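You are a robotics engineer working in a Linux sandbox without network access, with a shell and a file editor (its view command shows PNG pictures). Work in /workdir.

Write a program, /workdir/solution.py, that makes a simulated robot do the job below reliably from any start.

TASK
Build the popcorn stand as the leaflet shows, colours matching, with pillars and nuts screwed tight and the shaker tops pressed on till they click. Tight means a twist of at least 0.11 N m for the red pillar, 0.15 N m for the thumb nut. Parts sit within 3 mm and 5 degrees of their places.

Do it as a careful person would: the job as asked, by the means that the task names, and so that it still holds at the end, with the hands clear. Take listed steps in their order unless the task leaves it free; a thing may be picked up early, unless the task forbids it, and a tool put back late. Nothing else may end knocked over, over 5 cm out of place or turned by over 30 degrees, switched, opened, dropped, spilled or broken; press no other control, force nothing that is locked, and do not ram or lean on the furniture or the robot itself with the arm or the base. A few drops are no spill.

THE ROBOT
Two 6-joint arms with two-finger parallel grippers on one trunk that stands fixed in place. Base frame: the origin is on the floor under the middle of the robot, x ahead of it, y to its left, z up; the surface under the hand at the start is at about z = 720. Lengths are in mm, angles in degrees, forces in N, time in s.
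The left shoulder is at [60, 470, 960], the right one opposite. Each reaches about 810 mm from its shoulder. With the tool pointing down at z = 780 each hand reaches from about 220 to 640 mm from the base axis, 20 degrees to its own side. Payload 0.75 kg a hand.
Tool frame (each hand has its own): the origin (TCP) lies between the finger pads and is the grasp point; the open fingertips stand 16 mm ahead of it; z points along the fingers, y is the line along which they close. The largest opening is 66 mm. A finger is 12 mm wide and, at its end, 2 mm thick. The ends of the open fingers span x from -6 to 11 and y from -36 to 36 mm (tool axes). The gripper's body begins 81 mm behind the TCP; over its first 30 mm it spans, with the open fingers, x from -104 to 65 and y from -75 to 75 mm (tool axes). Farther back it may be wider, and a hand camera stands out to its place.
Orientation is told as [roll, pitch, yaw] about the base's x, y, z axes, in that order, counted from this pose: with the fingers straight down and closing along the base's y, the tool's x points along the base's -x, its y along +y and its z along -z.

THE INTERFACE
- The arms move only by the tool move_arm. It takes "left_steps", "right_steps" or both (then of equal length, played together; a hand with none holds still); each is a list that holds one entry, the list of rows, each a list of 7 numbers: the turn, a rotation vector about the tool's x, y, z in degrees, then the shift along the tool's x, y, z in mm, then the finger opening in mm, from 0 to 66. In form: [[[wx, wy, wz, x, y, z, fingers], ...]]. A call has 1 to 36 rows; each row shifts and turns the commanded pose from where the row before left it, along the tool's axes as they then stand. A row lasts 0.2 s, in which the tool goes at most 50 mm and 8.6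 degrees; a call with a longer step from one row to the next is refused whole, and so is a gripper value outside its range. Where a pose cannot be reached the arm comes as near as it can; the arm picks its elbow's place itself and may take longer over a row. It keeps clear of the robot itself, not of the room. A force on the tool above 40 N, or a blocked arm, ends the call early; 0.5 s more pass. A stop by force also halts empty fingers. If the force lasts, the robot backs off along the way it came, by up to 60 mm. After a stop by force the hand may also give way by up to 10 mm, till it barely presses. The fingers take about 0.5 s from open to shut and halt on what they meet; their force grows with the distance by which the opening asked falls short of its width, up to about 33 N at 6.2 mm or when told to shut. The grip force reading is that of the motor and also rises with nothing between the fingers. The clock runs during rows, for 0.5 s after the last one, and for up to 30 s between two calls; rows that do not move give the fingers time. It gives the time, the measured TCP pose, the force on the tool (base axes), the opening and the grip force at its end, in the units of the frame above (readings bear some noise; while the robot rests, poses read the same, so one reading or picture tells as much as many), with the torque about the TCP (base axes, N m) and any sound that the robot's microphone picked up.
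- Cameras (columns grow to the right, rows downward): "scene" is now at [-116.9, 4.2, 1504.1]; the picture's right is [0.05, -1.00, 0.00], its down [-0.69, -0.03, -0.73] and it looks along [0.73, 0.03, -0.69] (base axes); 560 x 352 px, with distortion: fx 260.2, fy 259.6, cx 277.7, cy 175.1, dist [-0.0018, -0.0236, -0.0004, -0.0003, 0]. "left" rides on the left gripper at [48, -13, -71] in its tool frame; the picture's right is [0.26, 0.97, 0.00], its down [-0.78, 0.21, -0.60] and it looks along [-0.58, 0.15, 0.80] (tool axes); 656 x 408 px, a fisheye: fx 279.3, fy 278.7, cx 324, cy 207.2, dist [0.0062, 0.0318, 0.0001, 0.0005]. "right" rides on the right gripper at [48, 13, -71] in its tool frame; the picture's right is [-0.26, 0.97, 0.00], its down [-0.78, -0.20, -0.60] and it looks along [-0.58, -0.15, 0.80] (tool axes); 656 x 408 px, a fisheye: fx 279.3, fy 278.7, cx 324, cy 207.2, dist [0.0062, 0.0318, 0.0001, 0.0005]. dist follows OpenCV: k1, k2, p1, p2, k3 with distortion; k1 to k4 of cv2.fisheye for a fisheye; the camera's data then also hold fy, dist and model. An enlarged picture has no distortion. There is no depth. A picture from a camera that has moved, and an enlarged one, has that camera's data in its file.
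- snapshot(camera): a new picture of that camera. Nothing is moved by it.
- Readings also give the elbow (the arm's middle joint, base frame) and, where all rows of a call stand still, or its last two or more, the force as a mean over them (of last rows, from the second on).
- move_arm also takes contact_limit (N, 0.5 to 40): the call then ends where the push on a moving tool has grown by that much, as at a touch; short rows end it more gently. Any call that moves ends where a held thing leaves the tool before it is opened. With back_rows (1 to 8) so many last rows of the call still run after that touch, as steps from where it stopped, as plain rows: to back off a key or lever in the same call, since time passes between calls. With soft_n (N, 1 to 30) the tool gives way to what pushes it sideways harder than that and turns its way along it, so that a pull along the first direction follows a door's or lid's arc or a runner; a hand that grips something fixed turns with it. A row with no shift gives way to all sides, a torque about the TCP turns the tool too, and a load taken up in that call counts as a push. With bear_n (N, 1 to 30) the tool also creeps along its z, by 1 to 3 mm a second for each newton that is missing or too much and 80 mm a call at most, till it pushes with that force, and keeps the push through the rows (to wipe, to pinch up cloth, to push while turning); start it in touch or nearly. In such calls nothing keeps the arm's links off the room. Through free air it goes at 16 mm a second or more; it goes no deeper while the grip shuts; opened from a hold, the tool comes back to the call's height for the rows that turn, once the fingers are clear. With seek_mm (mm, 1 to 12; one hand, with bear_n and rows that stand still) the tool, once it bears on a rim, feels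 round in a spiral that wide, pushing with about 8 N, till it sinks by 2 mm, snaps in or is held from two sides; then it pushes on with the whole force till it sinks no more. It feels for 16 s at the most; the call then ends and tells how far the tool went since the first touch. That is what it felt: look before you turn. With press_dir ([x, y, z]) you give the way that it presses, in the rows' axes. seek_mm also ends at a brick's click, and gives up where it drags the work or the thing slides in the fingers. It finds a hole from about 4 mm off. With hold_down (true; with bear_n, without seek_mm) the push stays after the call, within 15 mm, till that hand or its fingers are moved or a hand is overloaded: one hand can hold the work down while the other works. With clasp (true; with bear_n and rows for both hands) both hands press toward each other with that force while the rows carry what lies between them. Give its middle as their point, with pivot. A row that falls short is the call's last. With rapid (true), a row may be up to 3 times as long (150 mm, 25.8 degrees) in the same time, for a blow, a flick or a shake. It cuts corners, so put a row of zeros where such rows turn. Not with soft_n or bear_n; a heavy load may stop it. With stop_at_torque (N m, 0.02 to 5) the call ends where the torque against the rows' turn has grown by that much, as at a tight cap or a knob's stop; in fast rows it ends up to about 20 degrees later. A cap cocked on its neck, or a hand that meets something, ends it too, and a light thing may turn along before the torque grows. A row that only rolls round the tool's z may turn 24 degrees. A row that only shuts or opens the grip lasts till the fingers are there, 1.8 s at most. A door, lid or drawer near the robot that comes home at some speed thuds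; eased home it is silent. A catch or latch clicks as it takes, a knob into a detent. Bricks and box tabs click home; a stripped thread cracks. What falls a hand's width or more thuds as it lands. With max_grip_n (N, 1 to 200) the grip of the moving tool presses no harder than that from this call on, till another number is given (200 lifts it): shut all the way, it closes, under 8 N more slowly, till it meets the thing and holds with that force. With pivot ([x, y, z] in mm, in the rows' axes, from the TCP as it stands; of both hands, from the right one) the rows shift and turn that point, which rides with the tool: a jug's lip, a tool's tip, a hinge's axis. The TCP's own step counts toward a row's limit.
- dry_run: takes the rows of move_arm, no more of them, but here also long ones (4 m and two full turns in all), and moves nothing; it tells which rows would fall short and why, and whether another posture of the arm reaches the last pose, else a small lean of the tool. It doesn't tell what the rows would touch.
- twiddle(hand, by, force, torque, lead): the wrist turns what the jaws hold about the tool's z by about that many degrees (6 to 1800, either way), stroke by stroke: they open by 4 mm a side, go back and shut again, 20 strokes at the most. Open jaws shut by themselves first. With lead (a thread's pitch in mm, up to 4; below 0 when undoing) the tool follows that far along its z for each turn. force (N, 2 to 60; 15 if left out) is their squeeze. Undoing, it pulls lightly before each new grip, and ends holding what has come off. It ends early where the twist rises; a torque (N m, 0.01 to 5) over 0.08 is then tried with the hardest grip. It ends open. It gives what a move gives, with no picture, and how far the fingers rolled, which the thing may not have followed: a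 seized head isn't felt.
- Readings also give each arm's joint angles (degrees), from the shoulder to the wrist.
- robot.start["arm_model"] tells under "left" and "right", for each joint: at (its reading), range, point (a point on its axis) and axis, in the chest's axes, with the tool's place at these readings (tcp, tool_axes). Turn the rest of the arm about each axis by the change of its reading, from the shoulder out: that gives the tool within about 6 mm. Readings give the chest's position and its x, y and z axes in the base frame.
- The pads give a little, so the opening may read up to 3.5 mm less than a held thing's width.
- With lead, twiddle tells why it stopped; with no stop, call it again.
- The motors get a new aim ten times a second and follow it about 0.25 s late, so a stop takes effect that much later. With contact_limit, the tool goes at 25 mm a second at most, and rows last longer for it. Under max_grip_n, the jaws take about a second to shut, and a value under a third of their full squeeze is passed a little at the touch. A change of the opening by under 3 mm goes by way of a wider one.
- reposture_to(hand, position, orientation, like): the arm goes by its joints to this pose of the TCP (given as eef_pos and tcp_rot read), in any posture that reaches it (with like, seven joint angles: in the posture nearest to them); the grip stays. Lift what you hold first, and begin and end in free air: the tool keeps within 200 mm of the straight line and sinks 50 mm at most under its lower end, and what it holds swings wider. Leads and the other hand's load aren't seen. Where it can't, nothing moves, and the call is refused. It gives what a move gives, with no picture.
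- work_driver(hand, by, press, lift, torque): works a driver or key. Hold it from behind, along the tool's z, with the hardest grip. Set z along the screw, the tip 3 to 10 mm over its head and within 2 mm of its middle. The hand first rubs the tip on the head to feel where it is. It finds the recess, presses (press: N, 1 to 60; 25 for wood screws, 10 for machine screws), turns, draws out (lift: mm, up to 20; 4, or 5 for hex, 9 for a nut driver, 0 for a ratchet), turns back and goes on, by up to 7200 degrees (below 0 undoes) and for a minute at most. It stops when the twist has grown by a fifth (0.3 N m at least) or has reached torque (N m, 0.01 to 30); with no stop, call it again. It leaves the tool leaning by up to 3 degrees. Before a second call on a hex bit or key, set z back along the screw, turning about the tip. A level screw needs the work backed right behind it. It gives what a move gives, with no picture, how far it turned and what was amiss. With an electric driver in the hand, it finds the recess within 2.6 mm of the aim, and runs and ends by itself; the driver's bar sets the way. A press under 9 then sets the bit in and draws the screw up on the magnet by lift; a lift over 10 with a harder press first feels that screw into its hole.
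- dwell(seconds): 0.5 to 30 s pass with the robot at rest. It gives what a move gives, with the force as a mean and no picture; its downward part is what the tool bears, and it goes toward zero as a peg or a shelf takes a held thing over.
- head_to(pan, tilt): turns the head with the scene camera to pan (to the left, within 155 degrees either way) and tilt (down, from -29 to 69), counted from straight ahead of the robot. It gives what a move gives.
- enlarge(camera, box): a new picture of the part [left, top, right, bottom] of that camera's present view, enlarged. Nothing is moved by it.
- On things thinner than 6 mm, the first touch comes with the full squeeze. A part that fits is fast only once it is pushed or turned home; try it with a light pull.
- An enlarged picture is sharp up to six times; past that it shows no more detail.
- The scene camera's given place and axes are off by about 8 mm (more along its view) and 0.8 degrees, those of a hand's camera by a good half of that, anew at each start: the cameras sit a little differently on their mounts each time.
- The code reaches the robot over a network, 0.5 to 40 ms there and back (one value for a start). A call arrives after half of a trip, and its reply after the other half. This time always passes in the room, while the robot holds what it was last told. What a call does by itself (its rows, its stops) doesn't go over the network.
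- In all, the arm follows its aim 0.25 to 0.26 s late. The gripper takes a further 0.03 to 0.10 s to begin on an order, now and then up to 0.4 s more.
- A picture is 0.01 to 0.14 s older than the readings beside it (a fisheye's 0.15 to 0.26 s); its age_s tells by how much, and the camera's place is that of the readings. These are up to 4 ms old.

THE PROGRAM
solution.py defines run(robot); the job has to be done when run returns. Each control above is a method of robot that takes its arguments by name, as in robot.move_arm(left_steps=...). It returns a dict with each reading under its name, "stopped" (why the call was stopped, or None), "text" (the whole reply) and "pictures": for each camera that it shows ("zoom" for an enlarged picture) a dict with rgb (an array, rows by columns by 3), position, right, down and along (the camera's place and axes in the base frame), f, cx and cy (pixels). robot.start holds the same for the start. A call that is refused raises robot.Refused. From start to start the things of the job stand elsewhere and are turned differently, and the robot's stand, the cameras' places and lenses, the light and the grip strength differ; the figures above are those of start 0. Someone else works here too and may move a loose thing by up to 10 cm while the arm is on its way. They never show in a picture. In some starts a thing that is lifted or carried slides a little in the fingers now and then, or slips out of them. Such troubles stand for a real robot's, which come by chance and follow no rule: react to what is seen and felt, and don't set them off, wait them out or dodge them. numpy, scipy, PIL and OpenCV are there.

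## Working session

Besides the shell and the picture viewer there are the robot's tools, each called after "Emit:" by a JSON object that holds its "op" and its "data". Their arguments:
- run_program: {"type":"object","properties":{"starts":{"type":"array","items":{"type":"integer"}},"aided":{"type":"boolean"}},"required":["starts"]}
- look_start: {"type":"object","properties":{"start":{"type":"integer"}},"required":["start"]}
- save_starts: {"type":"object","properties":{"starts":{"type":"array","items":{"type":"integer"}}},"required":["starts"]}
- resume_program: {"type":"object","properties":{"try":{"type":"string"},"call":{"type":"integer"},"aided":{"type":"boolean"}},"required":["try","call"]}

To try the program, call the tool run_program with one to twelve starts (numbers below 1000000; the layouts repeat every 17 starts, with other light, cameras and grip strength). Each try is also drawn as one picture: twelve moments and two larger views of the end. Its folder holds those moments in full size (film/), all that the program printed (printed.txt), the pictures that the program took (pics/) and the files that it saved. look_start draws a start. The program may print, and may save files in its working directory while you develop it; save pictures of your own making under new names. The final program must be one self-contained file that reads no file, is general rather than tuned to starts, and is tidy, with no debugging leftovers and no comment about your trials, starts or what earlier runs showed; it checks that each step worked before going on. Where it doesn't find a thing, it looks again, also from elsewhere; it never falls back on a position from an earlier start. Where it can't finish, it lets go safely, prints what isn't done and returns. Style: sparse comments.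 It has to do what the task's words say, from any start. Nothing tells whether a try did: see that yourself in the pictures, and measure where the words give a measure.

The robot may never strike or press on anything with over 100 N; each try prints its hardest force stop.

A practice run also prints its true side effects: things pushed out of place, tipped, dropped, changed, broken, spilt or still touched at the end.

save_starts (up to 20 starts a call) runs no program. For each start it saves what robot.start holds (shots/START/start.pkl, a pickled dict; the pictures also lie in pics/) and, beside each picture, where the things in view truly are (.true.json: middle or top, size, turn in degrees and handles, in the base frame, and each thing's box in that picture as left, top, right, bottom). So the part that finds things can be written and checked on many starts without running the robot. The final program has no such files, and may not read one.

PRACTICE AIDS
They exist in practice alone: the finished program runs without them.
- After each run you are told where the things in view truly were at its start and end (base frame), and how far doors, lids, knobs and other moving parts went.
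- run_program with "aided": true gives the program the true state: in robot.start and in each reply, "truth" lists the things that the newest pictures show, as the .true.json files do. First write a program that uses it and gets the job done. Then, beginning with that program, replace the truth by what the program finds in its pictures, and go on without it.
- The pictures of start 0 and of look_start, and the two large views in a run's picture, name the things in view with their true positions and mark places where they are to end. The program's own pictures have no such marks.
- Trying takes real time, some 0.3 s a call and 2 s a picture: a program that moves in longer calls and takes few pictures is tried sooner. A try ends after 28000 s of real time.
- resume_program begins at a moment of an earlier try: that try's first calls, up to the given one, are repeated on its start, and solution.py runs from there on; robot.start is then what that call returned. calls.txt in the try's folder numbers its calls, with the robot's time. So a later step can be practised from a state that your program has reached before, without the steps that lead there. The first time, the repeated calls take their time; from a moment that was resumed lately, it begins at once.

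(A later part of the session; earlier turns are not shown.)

```bash
cd /workdir && cat src/d_plan.py
```

```text
# ---------------------------------------------------------------- planning

Grasp = namedtuple('Grasp', 'held opening width force cost')
Choice = namedtuple('Choice', 'cost arm grasp thing')
WORK_PLACE, WORK_YAW = vec(320, -35), -90.0
FLOORS = ('table', 'left board', 'right board')
# Where a round part can be held across: height, opening, width and a cost.
WAISTS = {PILLAR: [(29, 46, 24, 0)], NUT: [(12, 46, 24, 0)], TOP: [(12, 58, 37, 0)],
          SHAKER: [(37, 58, 37, 0), (59, 58, 34, 3)],
          TUB: [(52, OPEN, 53, 0), (70, OPEN, 56, 1), (16, 56, 46, 3), (7, 51, 44, 5)]}
HAND_BALLS = np.array([(x, y, -86, 14) for x in (-10, 10) for y in range(-66, 67, 22)] + [
    (56, -15, -81, 19), (35, -10, -88, 13), (-12, 0, -117, 32), (-55, 0, -125, 22),
    (-80, 0, -120, 22), (-100, 0, -114, 22), (0, 0, -160, 40), (0, 0, -200, 45)], float)


def hand_balls(arm, opening, held):
    """The hand and what it holds as rows of x, y, z and radius."""
    heights = (16, 10, 3, -5, -14, -24, -35, -45, -60, -75)
    points = [finger(heights, opening, side, (-1, 0, 1)) for side in (-1, 1)]
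    points += [held.cloud] if held else []
    return np.vstack([raised(np.vstack(points), 0), HAND_BALLS * [1, arm.sign, 1, 1]])


def gaps(arm, p, R, opening, things, held=None):
    """For each pose of the tool, how near the hand comes to any of the things."""
    balls = hand_balls(arm, opening, held)
    P = p[:, None] + balls[:, :3] @ np.swapaxes(R, 1, 2)
    gap = np.full(len(p), 80.0)
    for thing in things:
        near = thing.distance(p - 80 * R[..., 2]) < 230
        if near.any():
            gap[near] = np.minimum(gap[near], (thing.distance(P[near]) - balls[:, 3]).min(1))
    return gap


def tool_pose(held, p, R):
    """Where the tool is when the thing that it holds is at (p, R)."""
    R = R @ held.R.T
    return p - R @ held.p, R


def grasps(thing, final):
    """The ways to hold a thing, best first; final ones are fit for mounting it."""
    shape, ways = thing.shape, []

    def add(place, R, depth, opening, width, cost, force=200, across=PAD_X):
        held = thing.at(np.zeros(3), np.eye(3)).within(place - R @ vec(across, 0, depth), R)
        ways.append(Grasp(held, opening, width, force, cost))

    flips = DOWN @ rz([0, 180])
    depths = {8: 0, 10.5: 0.8} if final else {8: 0, 10.5: 0.8, 13: 4}
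    if shape is BASE:
        for x, lean, flip in product((-33, 33), range(-40, 41, 10), flips):
            add(vec(x, POCKET_Y, 14.5 + abs(lean) / 10), rz(90) @ ry(lean) @ flip,
                16, 50, 27, abs(lean) / 12)
    elif shape is RACK:
        for depth, flip in product((12, 13.5), flips):
            add(vec(-33, 0, 4), rz(90) @ flip, depth, 35, 11, 4 * (depth - 12))
    elif shape is SIGN:
        for lean, depth, flip in product((50, 55, 60), (6, 17.8), flips):
            add(vec(0, 35.5, 0), rx(lean - 90) @ rz(90) @ flip, depth, OPEN, 59,
                (lean - 50) / 30 + depth / 6)
        for x, flip in product((0, -45), flips):
            add(vec(x, 82, 0), rx(-90) @ flip, 8, 30, 4, 5)
    elif shape is TUB and final:
        for flip in flips:
            add(vec(0, 27.6, 76), rx(-5.4) @ flip, 8, 36, 3, 0, 15)
    else:
        waists, leans = (WAISTS[shape][:1], [0]) if final else (WAISTS[shape], range(-175, 181, 5))
        force = 15 if shape is TUB else 200
        for (height, opening, width, cost), lean, depth in product(waists, leans, depths):
            add(Z * height, ry(lean) @ DOWN, depth, opening, width,
                cost + abs(lean) / 30 + depths[depth], force, PAD_X if lean else 0)
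    return sorted(ways, key=lambda grasp: grasp.cost)


def snug(grasp):
    """The same grasp with the fingers opening only a little."""
    return grasp._replace(opening=min(grasp.opening, grasp.width + 12))


def rests(shape):
    """The turns in which a part is put down, the preferred one first."""
    if isinstance(shape, Plate):
        return [(np.eye(3), range(0, 360, 15))]
    return [(np.eye(3), (0,)), (lying(shape, 180), (-30, 0, 30))]


class Known(dict):
    """The things whose places are known, by name."""

    def __missing__(self, name):
        raise Setback(f'the {name} has been lost from sight')


class Planner:
    """Knows where things are and finds poses and paths between them."""

    def __init__(self, arms):
        self.arms = self.left, self.right = arms
        self.things, self.parts = Known(), {thing.name: thing for thing in round_parts()}
        self.begun, self.mounted = set(), set()
        self.keep_out, self.due = [], None
        self.random = np.random.default_rng(0)

    def note(self, *things):
        """Notes where things are; the base lies level and takes along what is on it."""
        for thing in things:
            if thing.shape is BASE:
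                self.things['base'] = levelled(thing)
                self.note(*map(self.seat, self.begun & set(self.things)))
            else:
                self.things[thing.name] = thing

    def last_seen(self, name):
        return self.things.get(name) or self.parts[name]

    def on_base(self, name):
        """A part of the finished stand, in the frame of the base."""
        thing = self.last_seen(name)
        return thing.at(SEATS[name].place, rx(90 * (thing.shape is SIGN)))

    def seat(self, name):
        base = self.last_seen('base')
        return self.on_base(name).moved(base.p, base.R)

    def others(self, *names):
        return [thing for name, thing in self.things.items() if name not in names]

    def headroom(self, arm, p, R, grasp):
        """How far the open fingers stay above the table and the boards."""
        return gaps(arm, p, R, grasp.opening, [self.things[name] for name in FLOORS])

    def choose(self, arm, grasp, thing, shifts=np.zeros((1, 3)), costs=0.0, yaws=(0,),
               roll=None, skip=(), rise=15):
        """The best way for the hand to be on a thing, shifted and turned; None if none."""
        spins = np.arange(0, 360, 10) if isinstance(thing.shape, Round) else [0]
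        turns = (rz(yaws)[:, None] @ thing.R @ rz(spins)).reshape(-1, 3, 3)
        axes = turns @ grasp.held.R.T
        turns = turns[(axes[:, 2, 2] < -0.3) & (abs(axes[:, 2, 1]) < 0.72)]
        M = np.tile(turns, (len(shifts), 1, 1))
        P = np.repeat(thing.middle + shifts, len(turns), 0) - M @ thing.shape.middle
        p, R = tool_pose(grasp.held, P, M)
        q = arm.inverse(p, R)
        cost = np.repeat(costs + np.zeros(len(shifts)), len(turns)) + grasp.cost
        cost += 6 * abs(R[:, 2, 1]) + 2 * (1 + R[:, 2, 2]) + ~arm.reaches(q, 6)
        cost += abs(q[:, 5] - arm.q[5]) / 400 if roll is None else abs(q[:, 5] - roll) / 60
        above, behind = arm.inverse(p + rise * Z, R), arm.inverse(p - 45 * R[..., 2], R)
        swerve = np.maximum(abs(above - q), abs(behind - q))[:, [3, 5]].max(1)
        cost += swerve / 30 + np.maximum(q[:, 1] - HIGHEST[1] + 7, 0) / 3
        fine = np.flatnonzero(arm.reaches(q, 0 if arm.held else 2) & arm.reaches(above)
                              & arm.reaches(behind) & (swerve < 45))
        fine = fine[np.argsort(cost[fine])[:120]]
        if not len(fine):
            return None
        p, R, P, M, cost = p[fine], R[fine], P[fine], M[fine], cost[fine]
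        solids, back = self.others(thing.name, *FLOORS, *skip), -R[..., 2]
        gap = np.min([gaps(arm, p + way, R, grasp.opening, solids)
                      for way in (3 * Z, 25 * back, 55 * back, 25 * Z, 55 * Z)], 0)
        low = self.headroom(arm, p, R, grasp)
        own = gaps(arm, -np.outer([0, 8, 16, 25], Z), np.tile(np.eye(3), (4, 1, 1)),
                   grasp.opening, [grasp.held]).min()
        cost += np.maximum(16 - gap, 0) ** 2 / 40
        if arm.held:
            cost[(gap < 1) | (low < -6)] = np.inf
        else:
            cost[(gap < 3) | (low < (-1 if thing.shape is SIGN else 1.2)) | (own < 0.9)] = np.inf
        i = cost.argmin()
        return Choice(cost[i], arm, grasp, thing.at(P[i], M[i])) if cost[i] < np.inf else None

    def ways_to_take(self, arms, thing, final=False, skip=()):
        ways = [self.choose(arm, grasp, thing, skip=skip)
                for arm in arms for grasp in grasps(thing, final)]
        return sorted(filter(None, ways), key=lambda way: way.cost)

    def way_to_put(self, arm, grasp, taker, turn, yaws=(0,)):
        """The best free place, within easy reach of `taker`, to put a thing down so turned."""
        thing = rested(grasp.held.at(np.zeros(3), turn), 0)
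        thing = thing.at(thing.p - thing.middle * [1, 1, 0])
        radius = norm(thing.cloud[:, :2]).max()
        P = grid(range(280, 640, 15), range(-620, 540, 15), [0])
        floors = floor_under(P[:, None] + raised(circle(0, 0, radius + 8, 12), 0), self.others())
        P[:, 2] = floors.max(1)
        room = np.min([other.distance(P + 15 * Z) - radius for other in
                       self.others(thing.name, *FLOORS) + self.keep_out], 0)
        reach, aside = norm((P - taker.origin)[:, :2]), self.things['wall'].distance(P)
        fine = (np.ptp(floors, axis=1) == 0) & (room > 22) & (reach > 250) & (reach < 578)
        fine &= aside + radius < TABLE_WIDTH - 60
        costs = np.maximum(70 - room, 0) / 20 + np.maximum(200 - aside, 0) / 50
        costs += abs(reach - 400) / 300
        P, costs = P[fine], costs[fine]
        if thing.name == self.due and radius < 15:
            corner = self.last_seen('base').place(vec(-110 * taker.sign, POCKET_Y, BASE.top))
            P, costs = np.vstack([P, corner]), np.r_[costs, 0]
        return self.choose(arm, grasp, thing, P + 7 * Z * (thing.shape is SIGN), costs, yaws)

    def way_to_shift(self, thing, taker, skip=()):
        """How to take a thing and put it down handier, for `taker` if that can be done at once."""
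        takes = self.ways_to_take(self.arms, thing, skip=skip)
        for (turn, yaws), direct in product(rests(thing.shape), (True, False)):
            best = np.inf, None
            for take in takes:
                user = taker if direct else take.arm
                if take.cost + take.grasp.cost < best[0] - 0.7 and (direct or user is not taker):
                    put = self.way_to_put(take.arm, take.grasp, user, turn, yaws)
                    if put and take.cost + put.cost < best[0]:
                        best = take.cost + put.cost, (take, put)
            if best[1]:
                return best[1]
        return None

    def way_to_mount(self, arm, grasp, seat):
        under = ['base', 'rack', seat.name.replace('top', 'shaker')]
        return self.choose(arm, snug(grasp), seat, roll=-135 if seat.shape in TIGHT else None,
                           skip=under[:1 if seat.shape is SHAKER else 3],
                           rise=SEATS[seat.name].entry + 22)

    def way_to_drag(self, path):
        """The grip that takes the base farthest along the path, and how many poses that is."""
        poses = np.array([base.p for base in path]), np.array([base.R for base in path])
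        options = []
        for way in self.ways_to_take(self.arms, path[0]):
            p, R = tool_pose(way.grasp.held, *poses)
            q = way.arm.inverse(p, R)
            solids = self.others('base', *FLOORS, *self.mounted)
            fine = way.arm.reaches(q, 3) & (gaps(way.arm, p, R, way.grasp.opening, solids) > 10)
            count = 1 + np.cumprod(fine[1:] & (abs(np.diff(q, axis=0)).max(1) < 20)).sum()
            if count > 1:
                options.append((count + 5 * (count == len(path)) - way.cost, way, count))
        if not options:
            raise Setback('the base cannot be reached')
        return max(options, key=lambda option: option[0])[1:]

    def route(self, arm, goal, margin=28.0):
        """Joint angles that lead up, over everything and down to the goal."""
        (a, A), (b, B) = arm.forward(arm.q), arm.forward(goal)
        solids, balls = self.others(), hand_balls(arm, arm.opening, arm.held)
        hang = max((balls[:, 3] - balls[:, :3] @ R[2]).max() for R in (A, B))
        least = TABLE + 108 + hang if norm((a - b)[:2]) > 50 else min(a[2], b[2])
        best = -np.inf, None
        for higher, inward in product(range(0, 200, 25), (0, 12, 26)):
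            up, down = arm.rise(arm.q, least + higher), arm.rise(goal, least + higher)
            over = arm.arc(up[-1], down[-1], -inward * arm.sign)
            path = np.vstack([up, over, down[-2::-1]])
            P, R = arm.forward(path)
            gap = gaps(arm, P, R, max(arm.opening, arm.width), solids, arm.held)
            gap = np.minimum(gap, 67 + margin - arm.bulge(path))
            wanted = np.minimum(norm((P - a)[:, :2]) / 3 + min(gap[0], margin / 2) - 3,
                                norm((P - b)[:, :2]) / 3 + min(gap[-1], margin / 2) - 3)
            spare = (gap - np.minimum(wanted, margin)).min()
            best = max(best, (spare, path[1:]), key=lambda option: option[0])
            if spare >= 0:
                break
        if best[0] < -8:
            raise Setback('there is no free way for the arm')
        return best[1]

    def viewpoints(self, arm, target, near, far, slant, margin):
        """Random joint angles from which the hand camera sees the target, and its places."""
        random, n, gaze = self.random, 5000, ry(-19) @ Z
        way = unit(random.normal(Z, [slant, slant, 0], (n, 3)))
        R = swing(gaze, -way) @ rot(gaze * random.uniform(-180, 180, (n, 1)))
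        eye = target + way * random.uniform(near, far, (n, 1))
        p = eye - R @ (CAMERA * [1, arm.sign, 1])
        q = arm.inverse(p, R)
        fine = arm.reaches(q, 6) & (R[:, 2, 2] < -0.55)
        fine &= (p[:, 2] > TABLE + 110 + margin) & (p[:, 0] > 250)
        fine[fine] = gaps(arm, p[fine], R[fine], OPEN, self.others(), arm.held) > margin
        if not fine.any():
            raise Setback('no place to look from')
        return q[fine], eye[fine]

    def varied_views(self, arm, target, count):
        """A round of viewpoints that differ as much as they can in every joint."""
        q, _ = self.viewpoints(arm, target, 230, 480, 0.5, 70)
        spaced = q / [12, 15, 25, 25, 25, 70]
        picked = [norm(spaced - spaced.mean(0)).argmin()]
        while len(picked) < count:
            picked.append(norm(spaced[:, None] - spaced[picked]).min(1).argmax())
        return sorted(q[picked], key=lambda q: q[5])

    def base_path(self):
        """Poses that lead the base out from between the boards, round, and to the work place."""
        base, yaw = self.things['base'], heading(self.things['base'].R[:, 0])
        middle = np.mean([self.things[name].p[1] for name in FLOORS[1:]])
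        turn = wrap(WORK_YAW - yaw)
        marks = [(*base.p[:2], yaw), (*WORK_PLACE, yaw + turn)]
        if abs(turn) > 12:
            marks[1:1] = [(362, middle, yaw), (362, middle, yaw + turn)]
        if marks[-2][0] > WORK_PLACE[0] + 20 and abs(middle - WORK_PLACE[1]) > 30:
            marks[-1:-1] = [(WORK_PLACE[0], middle, yaw + turn)]
        path = [base]
        for a, b in zip(np.array(marks), np.array(marks[1:])):
            for x, y, yaw in np.linspace(a, b, int(norm((b - a) / [10, 10, 3.5])) + 2)[1:]:
                path.append(base.at(vec(x, y, base.p[2]), rz(yaw)))
        return path
```

```bash
cd /workdir && cat src/e_handle.py
```

```text
# ---------------------------------------------------------------- handling

SEEN = 0.42


class Handler(Planner):
    """Looks at things, takes them and puts them down."""

    def __init__(self, robot):
        super().__init__([Arm(robot, 'left'), Arm(robot, 'right')])
        self.robot = robot
        self.pan, self.scene_error = 0, np.zeros(6)
        self.sure, self.fresh, self.astray, self.takers = set(), set(), set(), {}

    def go(self, arm, q, margin=28.0):
        self.park(self.arms[arm is self.left])
        self.travel(arm, q, margin)

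    def travel(self, arm, q, margin=28.0):
        if arm.adrift or (abs(arm.lag()) - FRICTION).max() > 1:
            arm.anchor()
        self.move(arm, self.route(arm, q, margin))

    def move(self, arm, path):
        last = path[-2] if len(path) > 1 else arm.q
        if not arm.follow(np.vstack([path[:-1], 0.3 * last + 0.7 * path[-1], path[-1]])):
            raise Setback(arm.stopped)

    @staticmethod
    def rest_place(arm):
        return vec(250, 430 * arm.sign, 1080)

    def parked(self, arm):
        return norm(arm.p - self.rest_place(arm)) < 40

    def park(self, arm):
        if not self.parked(arm):
            self.travel(arm, arm.inverse(self.rest_place(arm), DOWN))

    def look(self, arm):
        """A picture of the hand camera, taken when the arm has come to rest."""
        for _ in range(4):
            before = arm.raw
            arm.send([arm.aim])
            if abs(arm.raw - before).max() < 0.15:
                break
        view = hand_view(arm, self.robot.snapshot(camera=arm.side)['pictures'][arm.side])
        log_view(view, arm)
        return view

    def look_at(self, arm, target, count, distance, slant=0, axis=Z):
        """Yields pictures of a place, at about that slant to an axis and each from another side."""
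        q, eyes = self.viewpoints(arm, target, distance, distance + 90, 0.4, 25)
        ways = unit(eyes - target)
        arm.opening = arm.opening if arm.held else OPEN
        cost = abs(between(ways, axis) - slant) / 20 + norm(eyes - target) / 60
        for _ in range(count):
            i = (cost + abs(q - arm.q).max(1) / 90).argmin()
            self.go(arm, q[i])
            yield self.look(arm)
            cost += np.maximum(30 - between(ways, ways[i]), 0) / 5

    def survey(self):
        """A view of the whole table from the scene camera."""
        for arm in self.arms:
            self.park(arm)
        self.robot.head_to(pan=self.pan, tilt=45)
        self.robot.dwell(seconds=0.5)

        def camera(picture):
            return Camera(picture, picture['position'] + self.scene_error[:3],
                          rot(self.scene_error[3:]) @ camera_axes(picture))

        def starts(values, size, limit):
            low, high = max(values.min(), 0), min(values.max(), limit)
            return np.linspace(low, high - size, int((high - low) / (0.92 * size)) + 1)

        whole = camera(self.robot.snapshot(camera='scene')['pictures']['scene'])
        u, v = whole.project(grid(*np.linspace(*AREA, 20).T, [TABLE, TABLE + 90])).T
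        high = int(0.55 * np.ptp(v))
        wide, zooms = int(1.6 * high), []
        for top in starts(v, high, whole.size[1]):
            for left in starts(u[abs(v - top - high / 2) < high / 2], wide, whole.size[0]):
                box = [int(left), int(top), int(left) + wide, int(top) + high]
                reply = self.robot.enlarge(camera='scene', box=box)
                zooms.append(camera(reply['pictures']['zoom']))
        top = overhead(zooms)
        log_view(top, None)
        return top

    def nearest_arm(self, place):
        return self.left if place[1] > 0 else self.right

    def lose(self, thing):
        self.parts[thing.name] = thing
        self.things.pop(thing.name, None)
        self.sure.discard(thing.name)

    def assembly(self, thing):
        """A thing as one shape with all that is mounted on it, and the things round it."""
        riders = sorted(self.mounted) if thing.shape is BASE else []
        known = self.others(thing.name, *riders)
        if not riders:
            return thing, known
        parts = [thing.within(thing.p, thing.R), *map(self.on_base, riders)]
        return Thing(thing.name, Stack(parts), thing.p, thing.R), known

    def spot(self, views, name, centre=None, reach=0):
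        """Searches pictures for a part and notes it; tells whether it was there."""
        thing = self.last_seen(name)
        whole, known = self.assembly(thing)
        flat = isinstance(thing.shape, Plate)
        # Plates are sought widely, because their holes repeat.
        area = AREA if centre is None else centre[:2] + np.c_[[-1, 1]] * max(reach, 120 * flat)
        found, score = thing, 0
        if flat or name in self.things:
            poses = stances(thing.turned(np.eye(3)), known) if may_lean(thing, known) else []
            fits = [self.refit(views, at, leeway(at, known, 4), 150) for at in (thing, *poses)]
            found, score = max(fits, key=lambda f: f[1] * above_floor(f[0], known))
            score *= max(may_be(found, view) * min(2 * shown(found, view, known), 1)
                         for view in views)
        if score < (0.64 if flat else 0.75):
            other = (find_flat if flat else find_round)(views, whole, known, area)
            found, score = max((found, score), other, key=lambda f: f[1])
        found = thing.at(found.p, found.R)
        log_spot(self, views, thing, known, area, found, score)
        there = score > (0.55 if thing.shape is BASE or thing.shape is NUT and reach else SEEN)
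        if there:
            self.note(unsunk(found, known))
        return there

    def loose(self, *but):
        return [thing for thing in self.others(*self.begun, *but) if isinstance(thing.shape, Round)]

    def missing(self, view, things):
        """Loses the things that a picture should show and does not; tells if there were any."""
        count = len(self.things)
        for thing in things:
            if shown(thing, view, self.others(thing.name) + self.loads()) > 0.7:
                if not self.spot([view], thing.name, thing.middle, 24):
                    self.lose(thing)
        return len(self.things) < count

    def catch_up(self, *but):
        """Looks over the whole table for the loose parts, which someone may have moved."""
        top = self.survey()
        self.missing(top, self.loose(*but))
        for part in round_parts():
            if part.name not in {*self.things, *self.begun, *(load.name for load in self.loads())}:
                self.spot([top], part.name)
        return top

    def disturbed(self, view, thing):
        """Tells whether a neighbour of a thing has been moved, and if so finds it."""
        near = [old for old in self.loose(thing.name) if norm(old.middle - thing.middle) < 190]
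        if not self.missing(view, near):
            return False
        self.catch_up(thing.name)
        return any(old.name not in self.things
                   or norm(self.things[old.name].middle - old.middle) > 10 for old in near)

    def expect_calm(self, arm, view, thing):
        q = arm.q
        if self.disturbed(view, thing):
            raise Setback(f'something near the {thing.name} has been moved')
        if self.parked(arm):
            self.go(arm, q)

    def loads(self):
        return [arm.held.moved(arm.p, arm.R) for arm in self.arms if arm.held]

    def inspect(self, name, reach=24, count=1):
        """Takes a close look at a part where it was last, and at its neighbours."""
        thing = self.last_seen(name)
        slant = 28 if thing.shape in (TUB, SHAKER) else 0
        if may_lean(thing, self.others()):
            slant, count = 36, 2
        views = list(self.look_at(self.nearest_arm(thing.middle), thing.middle, count,
                                  170 + reach + thing.shape.size / 2, slant, thing.aspect))
        if not self.spot(views, name, thing.middle, reach):
            self.lose(thing)
            return False
        self.sure.add(name)
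        self.disturbed(views[0], thing)
        return True

    def locate(self, name):
        """Makes sure where a part is, looking ever farther afield."""
        if name in self.sure or name in self.things and self.inspect(name):
            return self.things[name]
        if self.parts[name].p.any() and self.inspect(name, 130, 2) and self.inspect(name):
            return self.things[name]
        if self.spot([self.catch_up()], name) and self.inspect(name):
            return self.things[name]
        places = grid((720, 540, 340), (420, 250, 50, -150, -330, -490), [TABLE])
        side = 1 if self.parts[name].shape in (PILLAR, NUT, SIGN, RACK) else -1
        for place in sorted(places, key=lambda place: side * place[1] < 0):
            with suppress(Setback):
                views = list(self.look_at(self.nearest_arm(place), place, 1, 290))
                if self.spot(views, name, place, 150) and self.inspect(name, count=2):
                    return self.things[name]
        raise Setback(f'the {name} is nowhere to be seen')

    def refit(self, views, thing, spread, tries=120, **options):
        """Fits a thing anew where it is thought to be."""
        whole, known = self.assembly(thing) if tries else (thing, self.others(thing.name))
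        known = [other for other in known + self.loads() if other.name not in (thing.name, *FLOORS)]
        found, score = fit(whole, views, spread, known, tries=tries, **options)
        log_fit(self, views, thing, spread, known, dict(options, tries=tries), thing.at(found.p, found.R), score)
        return thing.at(found.p, found.R), score

    def check_hold(self, arm, view, doubt=0.5):
        """Measures how the part lies in the fingers, allowing for a slide."""
        thing = arm.grasp.held.moved(arm.p, arm.R)
        rock = 3 if thing.shape in (RACK, TUB) else 0.4
        options = dict(frame=arm.R, pivot=arm.p + 8 * arm.R[:, 2])
        spread, slid = doubt * vec(1.2, 0.7, 1.2, rock, 2, rock), False
        found, score = self.refit([view], thing, spread, **options)
        if score < 0.8:
            other, better = self.refit([view], thing, (3, 0.7, 5, rock, 15, rock), 600, **options)
            if slid := better - score > 0.08 + norm(other.cloud - thing.cloud).max() / 100:
                found, score = other, better
        # A nut hardly stands out from the wood behind it.
        if score < (0.22 if thing.shape is NUT else 0.35):
            raise Setback(f'the {thing.name} is not in the hand as it should be')
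        arm.held = found.within(arm.p, arm.R)
        if slid or doubt == 1:
            arm.grasp = arm.grasp._replace(held=arm.held)

    def check_way(self, way, thing):
        """Gives up a way to take a thing if it does not suit the thing as seen from close by."""
        _, arm, grasp, planned = way
        p, R = map(np.array, zip(*(tool_pose(grasp.held, t.p, t.R) for t in (planned, thing))))
        before, now = gaps(arm, p, R, grasp.opening, self.others(thing.name))
        cramped = norm(rotvec(R[0].T @ R[1])) > 5 and now < min(before - 4, -1)
        if cramped or not arm.reaches(arm.inverse(p[1], R[1]), -2):
            self.note(unsunk(thing, self.others(thing.name)))
            self.fresh.add(thing.name)
            raise Setback(f'the {thing.name} has to be taken another way')

    def grip(self, way):
        """Goes to a thing, looks at it on the way in, and shuts the fingers on it."""
        _, arm, grasp, thing = way
        p, R = tool_pose(grasp.held, thing.p, thing.R)
        arm.opening, views = OPEN, []
        self.go(arm, arm.nearest(p - 65 * R[:, 2], R))
        for back, shift in ((30, 4), (0, 2)):
            views.append(self.look(arm))
            spread = leeway(thing, [] if thing.name in self.begun else self.others(), shift)
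            found, _ = self.refit(views, thing, spread)
            if likeness(found, views[-1:], self.others(thing.name, *FLOORS)) < 0.3:
                self.lose(thing)
                self.astray.add(thing.name)
                raise Setback(f'the {thing.name} is no longer where it was')
            level = spread[3] <= 1 and thing.shape is not SIGN and found.tilt < 5
            thing = found.at(found.p, swing(found.R[:, 2], Z) @ found.R) if level else found
            p, R = tool_pose(grasp.held, thing.p, thing.R)
            self.check_way(way, thing)
            if back:
                self.expect_calm(arm, views[0], thing)
                arm.slide(p - back * R[:, 2], R, 15)
                arm.settle(p - back * R[:, 2], R, 2, height=4, turn=2)
                if norm(p - back * R[:, 2] - arm.p) > 7:
                    raise Setback(f'the hand does not get to the {thing.name}')
        self.note(thing)
        self.sure.discard(thing.name)
        if isinstance(thing.shape, Round):
            p = p + Z * max(2.2 - self.headroom(arm, p[None], R[None], grasp)[0], 0)
        arm.fingers(grasp.opening, max_grip_n=grasp.force)
        arm.slide(p + Z, R, 8)
        arm.settle(p, R, 0.8, height=1.0, turn=1.5)
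        if norm(arm.p - p) > 6.5:
            raise Setback(f'the fingers did not get round the {thing.name}')
        arm.fingers(0)
        if not -5 < arm.width - grasp.width < 3.5:
            arm.fingers(grasp.opening)
            raise Setback(f'the fingers did not shut on the {thing.name}')
        held = thing.within(arm.p, arm.R)
        arm.held = grasp.held.at(grasp.held.p + (held.middle - grasp.held.middle) * [1, 0, 1])
        arm.grasp = grasp._replace(held=arm.held, width=arm.width)
        arm.slipped = False
        self.lose(thing)

    def take(self, way):
        """Grips and lifts a thing, but sets it back at once if it is slipping out."""
        self.grip(way)
        arm, name = way.arm, way.thing.name
        p, R = arm.p, arm.R
        self.lift(arm)
        if 2 < arm.width < arm.grasp.width - 3:
            arm.lower(p, R, push=4.5)
            self.release(arm)
            self.note(self.parts[name])
            raise Setback(f'the {name} is slipping out of the fingers')
        self.check_hold(arm, self.look(arm), 1)

    def lift(self, arm):
        self.move(arm, arm.nearest(arm.p + np.outer([2, 5, 9, 14, 20, 28, 38, 50], Z), arm.R))

    def still_holds(self, arm):
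        return not arm.slipped and abs(arm.width - arm.grasp.width) < 8

    def release(self, arm, opening=None):
        """Opens the hand, notes where the part is, and backs away."""
        thing = arm.held.moved(arm.p, arm.R)
        arm.let_go(opening or arm.grasp.opening)
        arm.held = None
        self.note(thing)
        self.withdraw(arm)
        return thing

    def withdraw(self, arm):
        self.move(arm, arm.nearest(arm.p - np.outer([4, 10, 20, 35, 55], arm.R[:, 2]), arm.R))

    def put(self, arm, thing):
        """Sets the held thing down in the given pose, after a look at the place."""
        p, R = tool_pose(arm.held, thing.p, thing.R)
        self.go(arm, arm.rise(arm.nearest(p, R), p[2] + 95)[-1])
        view = self.look(arm)
        with suppress(Setback):
            self.check_hold(arm, view)
        self.expect_calm(arm, view, thing)
        p, R = tool_pose(arm.held, thing.p, thing.R)
        self.go(arm, arm.nearest(p + 20 * Z, R))
        arm.slide(p + 4 * Z, R, 6)
        arm.lower(p - 2 * Z, R, push=4.5)
        self.release(arm)

    def set_aside(self, arm, taker):
        """Puts the held thing down at a free place, standing if possible, or back where it was."""
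        held = arm.held
        as_held = arm.R @ held.R, range(0, 360, 30)
        turns = [] if held.shape is RACK else [*rests(held.shape), as_held]
        holds = [arm.grasp._replace(held=held.at(held.p, ry(lean) @ held.R)) for lean in (0, -3, 3)]
        for turn, user, hold in product(turns, (taker, arm), holds):
            if way := self.way_to_put(arm, hold, user, *turn):
                return self.put(arm, held.moved(*tool_pose(hold.held, way.thing.p, way.thing.R)))
        return self.put(arm, self.parts[held.name])

    def shift(self, name, taker, waiting=()):
        """Moves a part to a handier place, or else first whatever is in its way."""
        thing = self.locate(name)
        way = None if thing.shape is RACK else self.way_to_shift(thing, taker)
        log('  shift', name, way and (way[0].arm.side, round(way[0].cost, 1), way[1].thing.middle.round(), round(way[1].thing.tilt)))
        if way:
            self.take(way[0])
            return self.set_aside(way[0].arm, taker)
        return self.make_room(thing, lambda skip: self.way_to_shift(thing, taker, skip), waiting)

    def make_room(self, thing, possible, waiting=()):
        """Moves away one of the neighbours without which something would be possible."""
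        near = [other for other in self.others(thing.name, *waiting)
                if other.name in self.takers and other.name not in self.mounted
                and other.shape is not RACK and norm(other.middle - thing.middle) < 260]
        names = [other.name for other in sorted(near, key=lambda other: other.middle[0])]
        for skip in [*combinations(names, 1), *combinations(names, 2), names]:
            if skip and possible(skip):
                self.keep_out.append(self.things[skip[0]])
                try:
                    return self.shift(skip[0], self.takers[skip[0]], (thing.name, *waiting))
                finally:
                    self.keep_out.pop()
        self.sure.discard(thing.name)
        raise Setback(f'the {thing.name} cannot be reached')

    def fetch(self, name, seat):
        """Brings a part into the hand that mounts it, held as is needed for that."""
        arm = self.takers[name]

        def ways(skip=()):
            return [way for way in self.ways_to_take([arm], thing, True, skip)
                    if self.way_to_mount(arm, way.grasp, seat)]

        for _ in range(6):
            thing = self.locate(name)
            found = ways()
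            if found:
                return self.take(found[0])
            if isinstance(thing.shape, Round):
                self.shift(name, arm)
            else:
                self.make_room(thing, ways)
        raise Setback(f'the {name} cannot be taken')
```

```bash
cd /workdir && cat build.py src/dbg.py; ls runs/056_start1123 runs/056_start1128; wc -l runs/056_start1123/calls.txt; sed -n '1,5p' runs/056_start1123/calls.txt | cut -c1-250
```

```text
"""build.py final | dev [until=NAME] [most=N] [from=RUN:STEPNAME|RUN:call] [test=file]"""
import sys,glob,re,pickle,base64,ast
src=''.join(open(f).read() for f in sorted(glob.glob('/workdir/src/[a-z]_*.py')))
def records(run):
    with open(glob.glob('/workdir/runs/%s*'%run)[0]+'/rec.pkl','rb') as f:
        while True:
            try: yield pickle.load(f)
            except EOFError: return
if __name__=='__main__':
  if sys.argv[1]=='final':
    src=''.join(l for l in src.splitlines(True) if not re.match(r'\s*log(_\w+)?\(',l) and '#dbg' not in l)
    print('long lines',[i+1 for i,l in enumerate(src.splitlines()) if len(l)>104])
  else:
    src+=open('/workdir/src/dbg.py').read()
    for k,v in (a.split('=') for a in sys.argv[2:]):
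        if k=='from':
            run,at=v.split(':'); r=next(r for r in records(run) if r['kind']=='state' and at in(r['step'][-1],str(r['n'])))
            print('resume at call',r['n']); src+='G["state"]=%r\n'%base64.b64encode(pickle.dumps(r))
        elif k=='patch': src+=open(v).read()
        elif k=='test': src+=open(v).read()+'\nG["test"]=test\n'
        else: src+='G[%r]=%r\n'%(k,int(v) if v.isdigit() else v)
  ast.parse(src); open('/workdir/solution.py','w').write(src); print(len(src.splitlines()),'lines')

import pickle, time, sys, traceback, base64
LOG = open('log.txt', 'w'); REC = open('rec.pkl', 'wb'); T0 = time.time()
np.set_printoptions(precision=2, suppress=True, linewidth=220)
G = dict(n=0, t=0, truth=[], setbacks=[])
def log(*a): print(*a, file=LOG, flush=True)
KNOWN = ('stopped', 'text', 't', 'truth', 'pictures', 'chest position', 'chest axes', 'head pan, tilt')
SH = dict(BASE=BASE, RACK=RACK, SIGN=SIGN, BOARD=BOARD, LEAFLET=LEAFLET, PILLAR=PILLAR, NUT=NUT, TUB=TUB, SHAKER=SHAKER, TOP=TOP)
TN = {'blue tub': 'blue striped', 'red tub': 'red striped', 'yellow tub': 'yellow striped', 'blue shaker': 'salt', 'yellow shaker': 'cheese', 'red shaker': 'chilli', 'blue top': 'blue shaker top', 'red top': 'red shaker top', 'yellow top': 'yellow shaker top'}
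def pack(x):
    if isinstance(x, Thing):
        s = next((k for k in SH if SH[k] is x.shape), None) or tuple(np.r_[x.shape.middle - x.shape.half, x.shape.middle + x.shape.half])
        return {'T': (x.name, s, x.p, x.R, x.colour)}
    if isinstance(x, View): return {'V': x.id}
    if isinstance(x, Grasp): return {'G': pack(list(x))}
    if isinstance(x, dict): return {k: pack(v) for k, v in x.items()}
    if isinstance(x, (list, tuple)): return [pack(v) for v in x]
    return x
def unpack(x):
    if isinstance(x, dict):
        if 'T' in x and len(x) == 1:
            n, s, p, R, c = x['T']; return Thing(n, SH[s] if isinstance(s, str) else Block(*s), p, R, c)
        if 'G' in x: return Grasp(*unpack(x['G']))
        return {k: unpack(v) for k, v in x.items()}
    return [unpack(v) for v in x] if isinstance(x, list) else x
def rec(kind, **k): pickle.dump(pack(dict(k, kind=kind, n=G['n'])), REC); REC.flush()
def true_of(thing):
    c = [t for t in G['truth'] if TN.get(thing.name, thing.name.split()[-1]) in t['name']]
    return min(c, key=lambda t: norm(thing.middle - t['centre'])) if c else None
def err(thing):
    t = true_of(thing)
    if not t: return ''
    d = thing.middle + 5.5 * Z * (thing.shape is BASE) - t['centre']
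    return 'ERR %s tilt %s' % (d.round(1), t['tilt']) + (' yaw %.1f' % wrap(heading(thing.R[:, 0]) - t['yaw']) if isinstance(thing.shape, Plate) else '')
def log_move(A, n):
    r = A.reply; f = sys._getframe(2); names = []
    while f and len(names) < 2:
        if f.f_code.co_name not in ('follow', 'send', 'move'): names.append(f.f_code.co_name)
        f = f.f_back
    x = {k: v for k, v in r.items() if k not in KNOWN and not k.startswith(('left_', 'right_')) and 'joints allow' not in k and k != 'stops so far'}
    log('    .', G['n'], A.side[0], '<'.join(names), n, 't', r['t'], 'p', A.p.round(1), 'z', np.degrees(A.R[:2, 2]).round(1), 'q6 %.0f' % A.q[5], 'F', A.force, 'T', A.torque, 'w', A.width, r[A.side + '_grasp_force'], r['stopped'] or '', x or '')
    rec('move', side=A.side, who=names, aim=A.aim, raw=A.raw, bias=A.bias, force=A.force, torque=A.torque, p=A.p, R=A.R, width=A.width)
def log_view(view, A):
    view.id = G['n']
    if A: rec('view', side=A.side, raw=A.raw, eye=view.eye, Rc=view.R, p=A.p, R=A.R, width=A.width, errors=A.errors, truth=G['truth'])
    else:
        cv2.imwrite('top%d.png' % view.id, view.rgb[..., ::-1]); rec('top', eye=view.eye, Rc=view.R, f=view.focus[0], c=view.centre, truth=G['truth'])
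def log_calibration(B, shots, top, base, scores):
    log('  calibrated', scores, base.p, err(base)); rec('cal', top=top, eye=top.eye, Rc=top.R, base=base, shots=[s[2] for s in shots], errors=[a.errors for a in B.arms])
def log_spot(B, views, thing, known, area, found, score):
    log('  spot', G['n'], thing.name, '%.2f' % score, found.middle.round(1), 'tilt %.0f' % found.tilt, err(found))
    rec('spot', views=views, thing=thing, known=known, area=area, found=found, score=score, true=true_of(found))
def log_fit(B, views, thing, spread, known, options, found, score):
    who = sys._getframe(2).f_code.co_name
    log('   fit', G['n'], who, thing.name, '%.2f' % score, 'd', (found.middle - thing.middle).round(1), 'r', rotvec(found.R @ thing.R.T).round(1), err(found))
    rec('fit', who=who, views=views, thing=thing, spread=spread, known=known, options=options, found=found, score=score, true=true_of(found))
def log_setback(B, e):
    log('SETBACK', G['n'], e); G['setbacks'].append('%d %s' % (G['n'], e))
    if len(G['setbacks']) > G.get('most', 8): raise KeyboardInterrupt
def log_step(B, *a):
    log('STEP', G['n'], 't', G['t'], 'real', round(time.time() - T0), *a)
    rec('state', step=a, B={k: v for k, v in vars(B).items() if k not in ('robot', 'arms', 'left', 'right', 'takers', 'pans', 'get_bearings', 'build')},
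        arms=[{k: v for k, v in vars(A).items() if k not in ('robot', 'reply')} for A in B.arms])
    if a[-1] == G.get('until'): raise KeyboardInterrupt
class Counted:
    def __init__(s, robot): s.r = robot; s.start = dict(robot.start); s.Refused = robot.Refused; G['truth'] = s.start.get('truth', [])
    def __getattr__(s, k):
        def call(**kw):
            r = getattr(s.r, k)(**kw); G['n'] += 1; G['t'] = r.get('t', G['t']); G['truth'] = r.get('truth', []); return r
        return call
real_run, real_init = run, Builder.__init__
def run(robot):
    robot = Counted(robot)
    if G.get('state'):
        S = unpack(pickle.loads(base64.b64decode(G['state']))); G['n'] = S['n']
        robot.start['pictures'] = {s: dict(right=X, down=Y, along=Z) for s in ('left', 'right')}
        if 'left_eef_pos' not in robot.start: robot.start.update({k: v for k, v in robot.dwell(seconds=0.5).items() if k != 'pictures'})
        def init(B, r):
            real_init(B, r); vars(B).update(S['B']); B.things = Known(B.things); B.cleared = Counter(B.cleared); B.pressed = Counter(B.pressed)
            for A, a in zip(B.arms, S['arms']): vars(A).update(a, adrift=True)
            def get_bearings(): pass
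            B.get_bearings = get_bearings
            if G.get('test'): B.build = lambda: G['test'](B)
        Builder.__init__ = init
    elif G.get('test'): Builder.build = G['test']
    try: real_run(robot)
    except KeyboardInterrupt: pass
    except Exception: log(traceback.format_exc()); print(traceback.format_exc()[-300:])
    log('END', G['n'], G['t'], round(time.time() - T0), 'MB', __import__('resource').getrusage(0).ru_maxrss // 1024, 'cpu', round(time.process_time())); print('t', G['t'], G['setbacks'])
runs/056_start1123:
calls.txt
film
film.png
pics
printed.txt
solution.py

runs/056_start1128:
calls.txt
film
film.png
pics
printed.txt
solution.py
597 runs/056_start1123/calls.txt
1 0.8 s reposture_to
2 3.7 s move_arm
3 4.5 s reposture_to
4 6.8 s move_arm
5 8.0 s head_to
```

```bash
cd /workdir && awk '{printf "%s:%s:%s ", $1,int($2),substr($4,1,4)}' runs/056_start1123/calls.txt | tr ' ' '\n' | sed -n '420,597p' | tr '\n' ' '; echo; echo; awk '{printf "%s:%s:%s ", $1,int($2),substr($4,1,4)}' runs/056_start1128/calls.txt | tr ' ' '\n' | sed -n '600,746p' | tr '\n' ' '; echo; ls runs/056_start1123/pics | grep png | tail -50 | tr '\n' ' '; echo; ls runs/056_start1128/pics | grep png | tail -40 | tr '\n' ' '; ls *.py
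```

```text
420:595:repo 421:601:move 422:602:move 423:602:snap 424:603:move 425:604:move 426:605:move 427:605:move 428:605:snap 429:606:repo 430:611:move 431:612:repo 432:616:move 433:617:move 434:617:snap 435:625:move 436:631:move 437:632:move 438:632:snap 439:633:move 440:633:move 441:634:move 442:634:snap 443:636:move 444:637:move 445:638:move 446:639:move 447:639:move 448:640:move 449:641:move 450:642:move 451:642:move 452:644:move 453:646:move 454:647:move 455:647:snap 456:653:move 457:654:move 458:654:snap 459:655:move 460:656:move 461:657:move 462:658:move 463:659:move 464:660:move 465:662:move 466:666:move 467:669:move 468:670:move 469:670:snap 470:672:move 471:672:move 472:673:snap 473:674:move 474:675:move 475:675:snap 476:679:move 477:680:head 478:682:dwel 479:682:snap 480:682:enla 481:682:enla 482:682:enla 483:682:enla 484:682:enla 485:682:enla 486:682:enla 487:682:enla 488:692:move 489:693:move 490:693:snap 491:695:move 492:696:move 493:696:snap 494:698:move 495:699:move 496:699:snap 497:702:move 498:703:move 499:703:snap 500:704:move 501:705:move 502:705:snap 503:709:move 504:710:move 505:710:snap 506:713:move 507:713:move 508:713:snap 509:715:move 510:716:move 511:717:move 512:717:snap 513:719:move 514:719:move 515:719:snap 516:723:move 517:727:move 518:728:move 519:728:snap 520:730:move 521:731:move 522:731:snap 523:733:move 524:733:move 525:733:snap 526:736:move 527:737:move 528:737:snap 529:740:move 530:740:move 531:740:snap 532:743:move 533:744:move 534:744:snap 535:747:move 536:748:move 537:748:snap 538:751:move 539:751:move 540:752:move 541:752:snap 542:754:move 543:755:move 544:755:snap 545:764:repo 546:766:move 547:767:move 548:767:snap 549:769:move 550:770:move 551:770:snap 552:777:repo 553:779:move 554:780:move 555:781:move 556:781:snap 557:783:move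 558:784:move 559:784:snap 560:791:repo 561:793:move 562:794:move 563:794:snap 564:796:move 565:797:move 566:797:snap 567:804:repo 568:806:move 569:806:move 570:806:snap 571:809:move 572:810:move 573:810:snap 574:818:repo 575:820:move 576:820:move 577:820:snap 578:822:move 579:823:move 580:824:move 581:824:snap 582:832:repo 583:835:move 584:836:move 585:836:snap 586:839:move 587:839:move 588:839:snap 589:847:repo 590:850:move 591:850:move 592:851:move 593:851:snap 594:854:move 595:854:move 596:855:snap 597:861:move 

600:811:enla 601:811:enla 602:843:move 603:844:move 604:845:move 605:845:snap 606:846:move 607:847:move 608:847:snap 609:849:move 610:849:move 611:850:move 612:850:snap 613:855:move 614:855:move 615:855:snap 616:859:move 617:860:move 618:860:move 619:860:snap 620:862:move 621:862:move 622:862:snap 623:863:move 624:865:move 625:865:move 626:866:move 627:867:move 628:870:move 629:870:move 630:870:snap 631:876:move 632:877:move 633:877:snap 634:878:move 635:879:move 636:880:move 637:880:move 638:881:move 639:882:move 640:883:move 641:885:move 642:890:move 643:890:move 644:891:snap 645:892:move 646:893:move 647:893:move 648:893:snap 649:894:repo 650:898:move 651:899:move 652:899:snap 653:901:move 654:902:move 655:902:snap 656:904:move 657:905:move 658:905:snap 659:910:move 660:911:repo 661:914:move 662:914:move 663:914:snap 664:916:repo 665:916:move 666:917:move 667:917:snap 668:921:move 669:921:repo 670:926:move 671:927:move 672:927:snap 673:928:repo 674:933:move 675:933:repo 676:937:move 677:937:move 678:937:snap 679:941:move 680:946:move 681:946:move 682:946:snap 683:948:repo 684:952:move 685:953:repo 686:957:move 687:958:move 688:958:snap 689:962:move 690:966:move 691:967:move 692:968:move 693:968:snap 694:969:repo 695:973:move 696:973:repo 697:977:move 698:977:move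 699:977:snap 700:981:move 701:985:move 702:985:move 703:986:move 704:986:snap 705:987:repo 706:991:move 707:992:repo 708:996:move 709:997:move 710:997:snap 711:1001:move 712:1005:move 713:1006:move 714:1006:snap 715:1007:repo 716:1011:move 717:1012:repo 718:1015:move 719:1016:move 720:1016:snap 721:1019:move 722:1023:move 723:1023:move 724:1023:snap 725:1025:repo 726:1028:move 727:1029:repo 728:1032:move 729:1033:move 730:1033:snap 731:1036:move 732:1040:move 733:1040:move 734:1041:move 735:1041:snap 736:1042:repo 737:1046:move 738:1047:repo 739:1050:move 740:1051:move 741:1051:snap 742:1054:move 743:1058:move 744:1059:move 745:1059:snap 746:1063:move 
469_left.png 475_right.png 479_left.png 484_left.png 497_left.png 500_left.png 512_right.png 515_right.png 518_right.png 522_scene.png 523_zoom.png 524_zoom.png 525_zoom.png 526_zoom.png 527_zoom.png 528_zoom.png 529_zoom.png 530_zoom.png 533_left.png 536_left.png 539_left.png 542_left.png 545_left.png 548_left.png 551_left.png 555_left.png 559_left.png 563_right.png 566_right.png 569_right.png 572_right.png 575_right.png 578_right.png 581_right.png 585_right.png 588_right.png 593_right.png 596_right.png 601_right.png 604_right.png 608_right.png 611_right.png 616_right.png 619_right.png 623_right.png 627_right.png 631_right.png 634_right.png 640_right.png 643_right.png 
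636_right.png 640_scene.png 641_zoom.png 642_zoom.png 643_zoom.png 644_zoom.png 645_zoom.png 646_zoom.png 647_zoom.png 648_zoom.png 652_left.png 655_left.png 659_left.png 663_left.png 667_left.png 670_left.png 678_left.png 681_left.png 692_left.png 696_left.png 700_left.png 704_left.png 707_left.png 712_right.png 716_right.png 721_left.png 727_right.png 731_left.png 738_right.png 743_left.png 749_right.png 754_left.png 760_right.png 765_left.png 771_right.png 775_left.png 781_right.png 786_left.png 792_right.png 797_left.png build.py
crops.py
ed.py
ends.py
final_050.py
final_056.py
fitcam.py
fitkin.py
hist.py
lastpics.py
lay.py
lib.py
lint.py
maps.py
mock.py
mock2.py
mont.py
plane.py
rect.py
sm.py
solution.py
t1.py
t2.py
t3.py
t4.py
t5.py
t6.py
t7.py
t8.py
tbear.py
tcal.py
tcal2.py
tcal3.py
tcol.py
tcol2.py
tcol3.py
tcol4.py
tdrift.py
tedge.py
tedge2.py
tedge3.py
tedge4.py
tfind.py
tfind2.py
tik.py
tj.py
tmem.py
tn.py
tnear.py
tp.py
tplate.py
tq.py
tq2.py
tq3.py
tq4.py
tseat.py
tshape.py
tshape2.py
tsign.py
tspot.py
ttop.py
turn.py
tw.py
why.py
```

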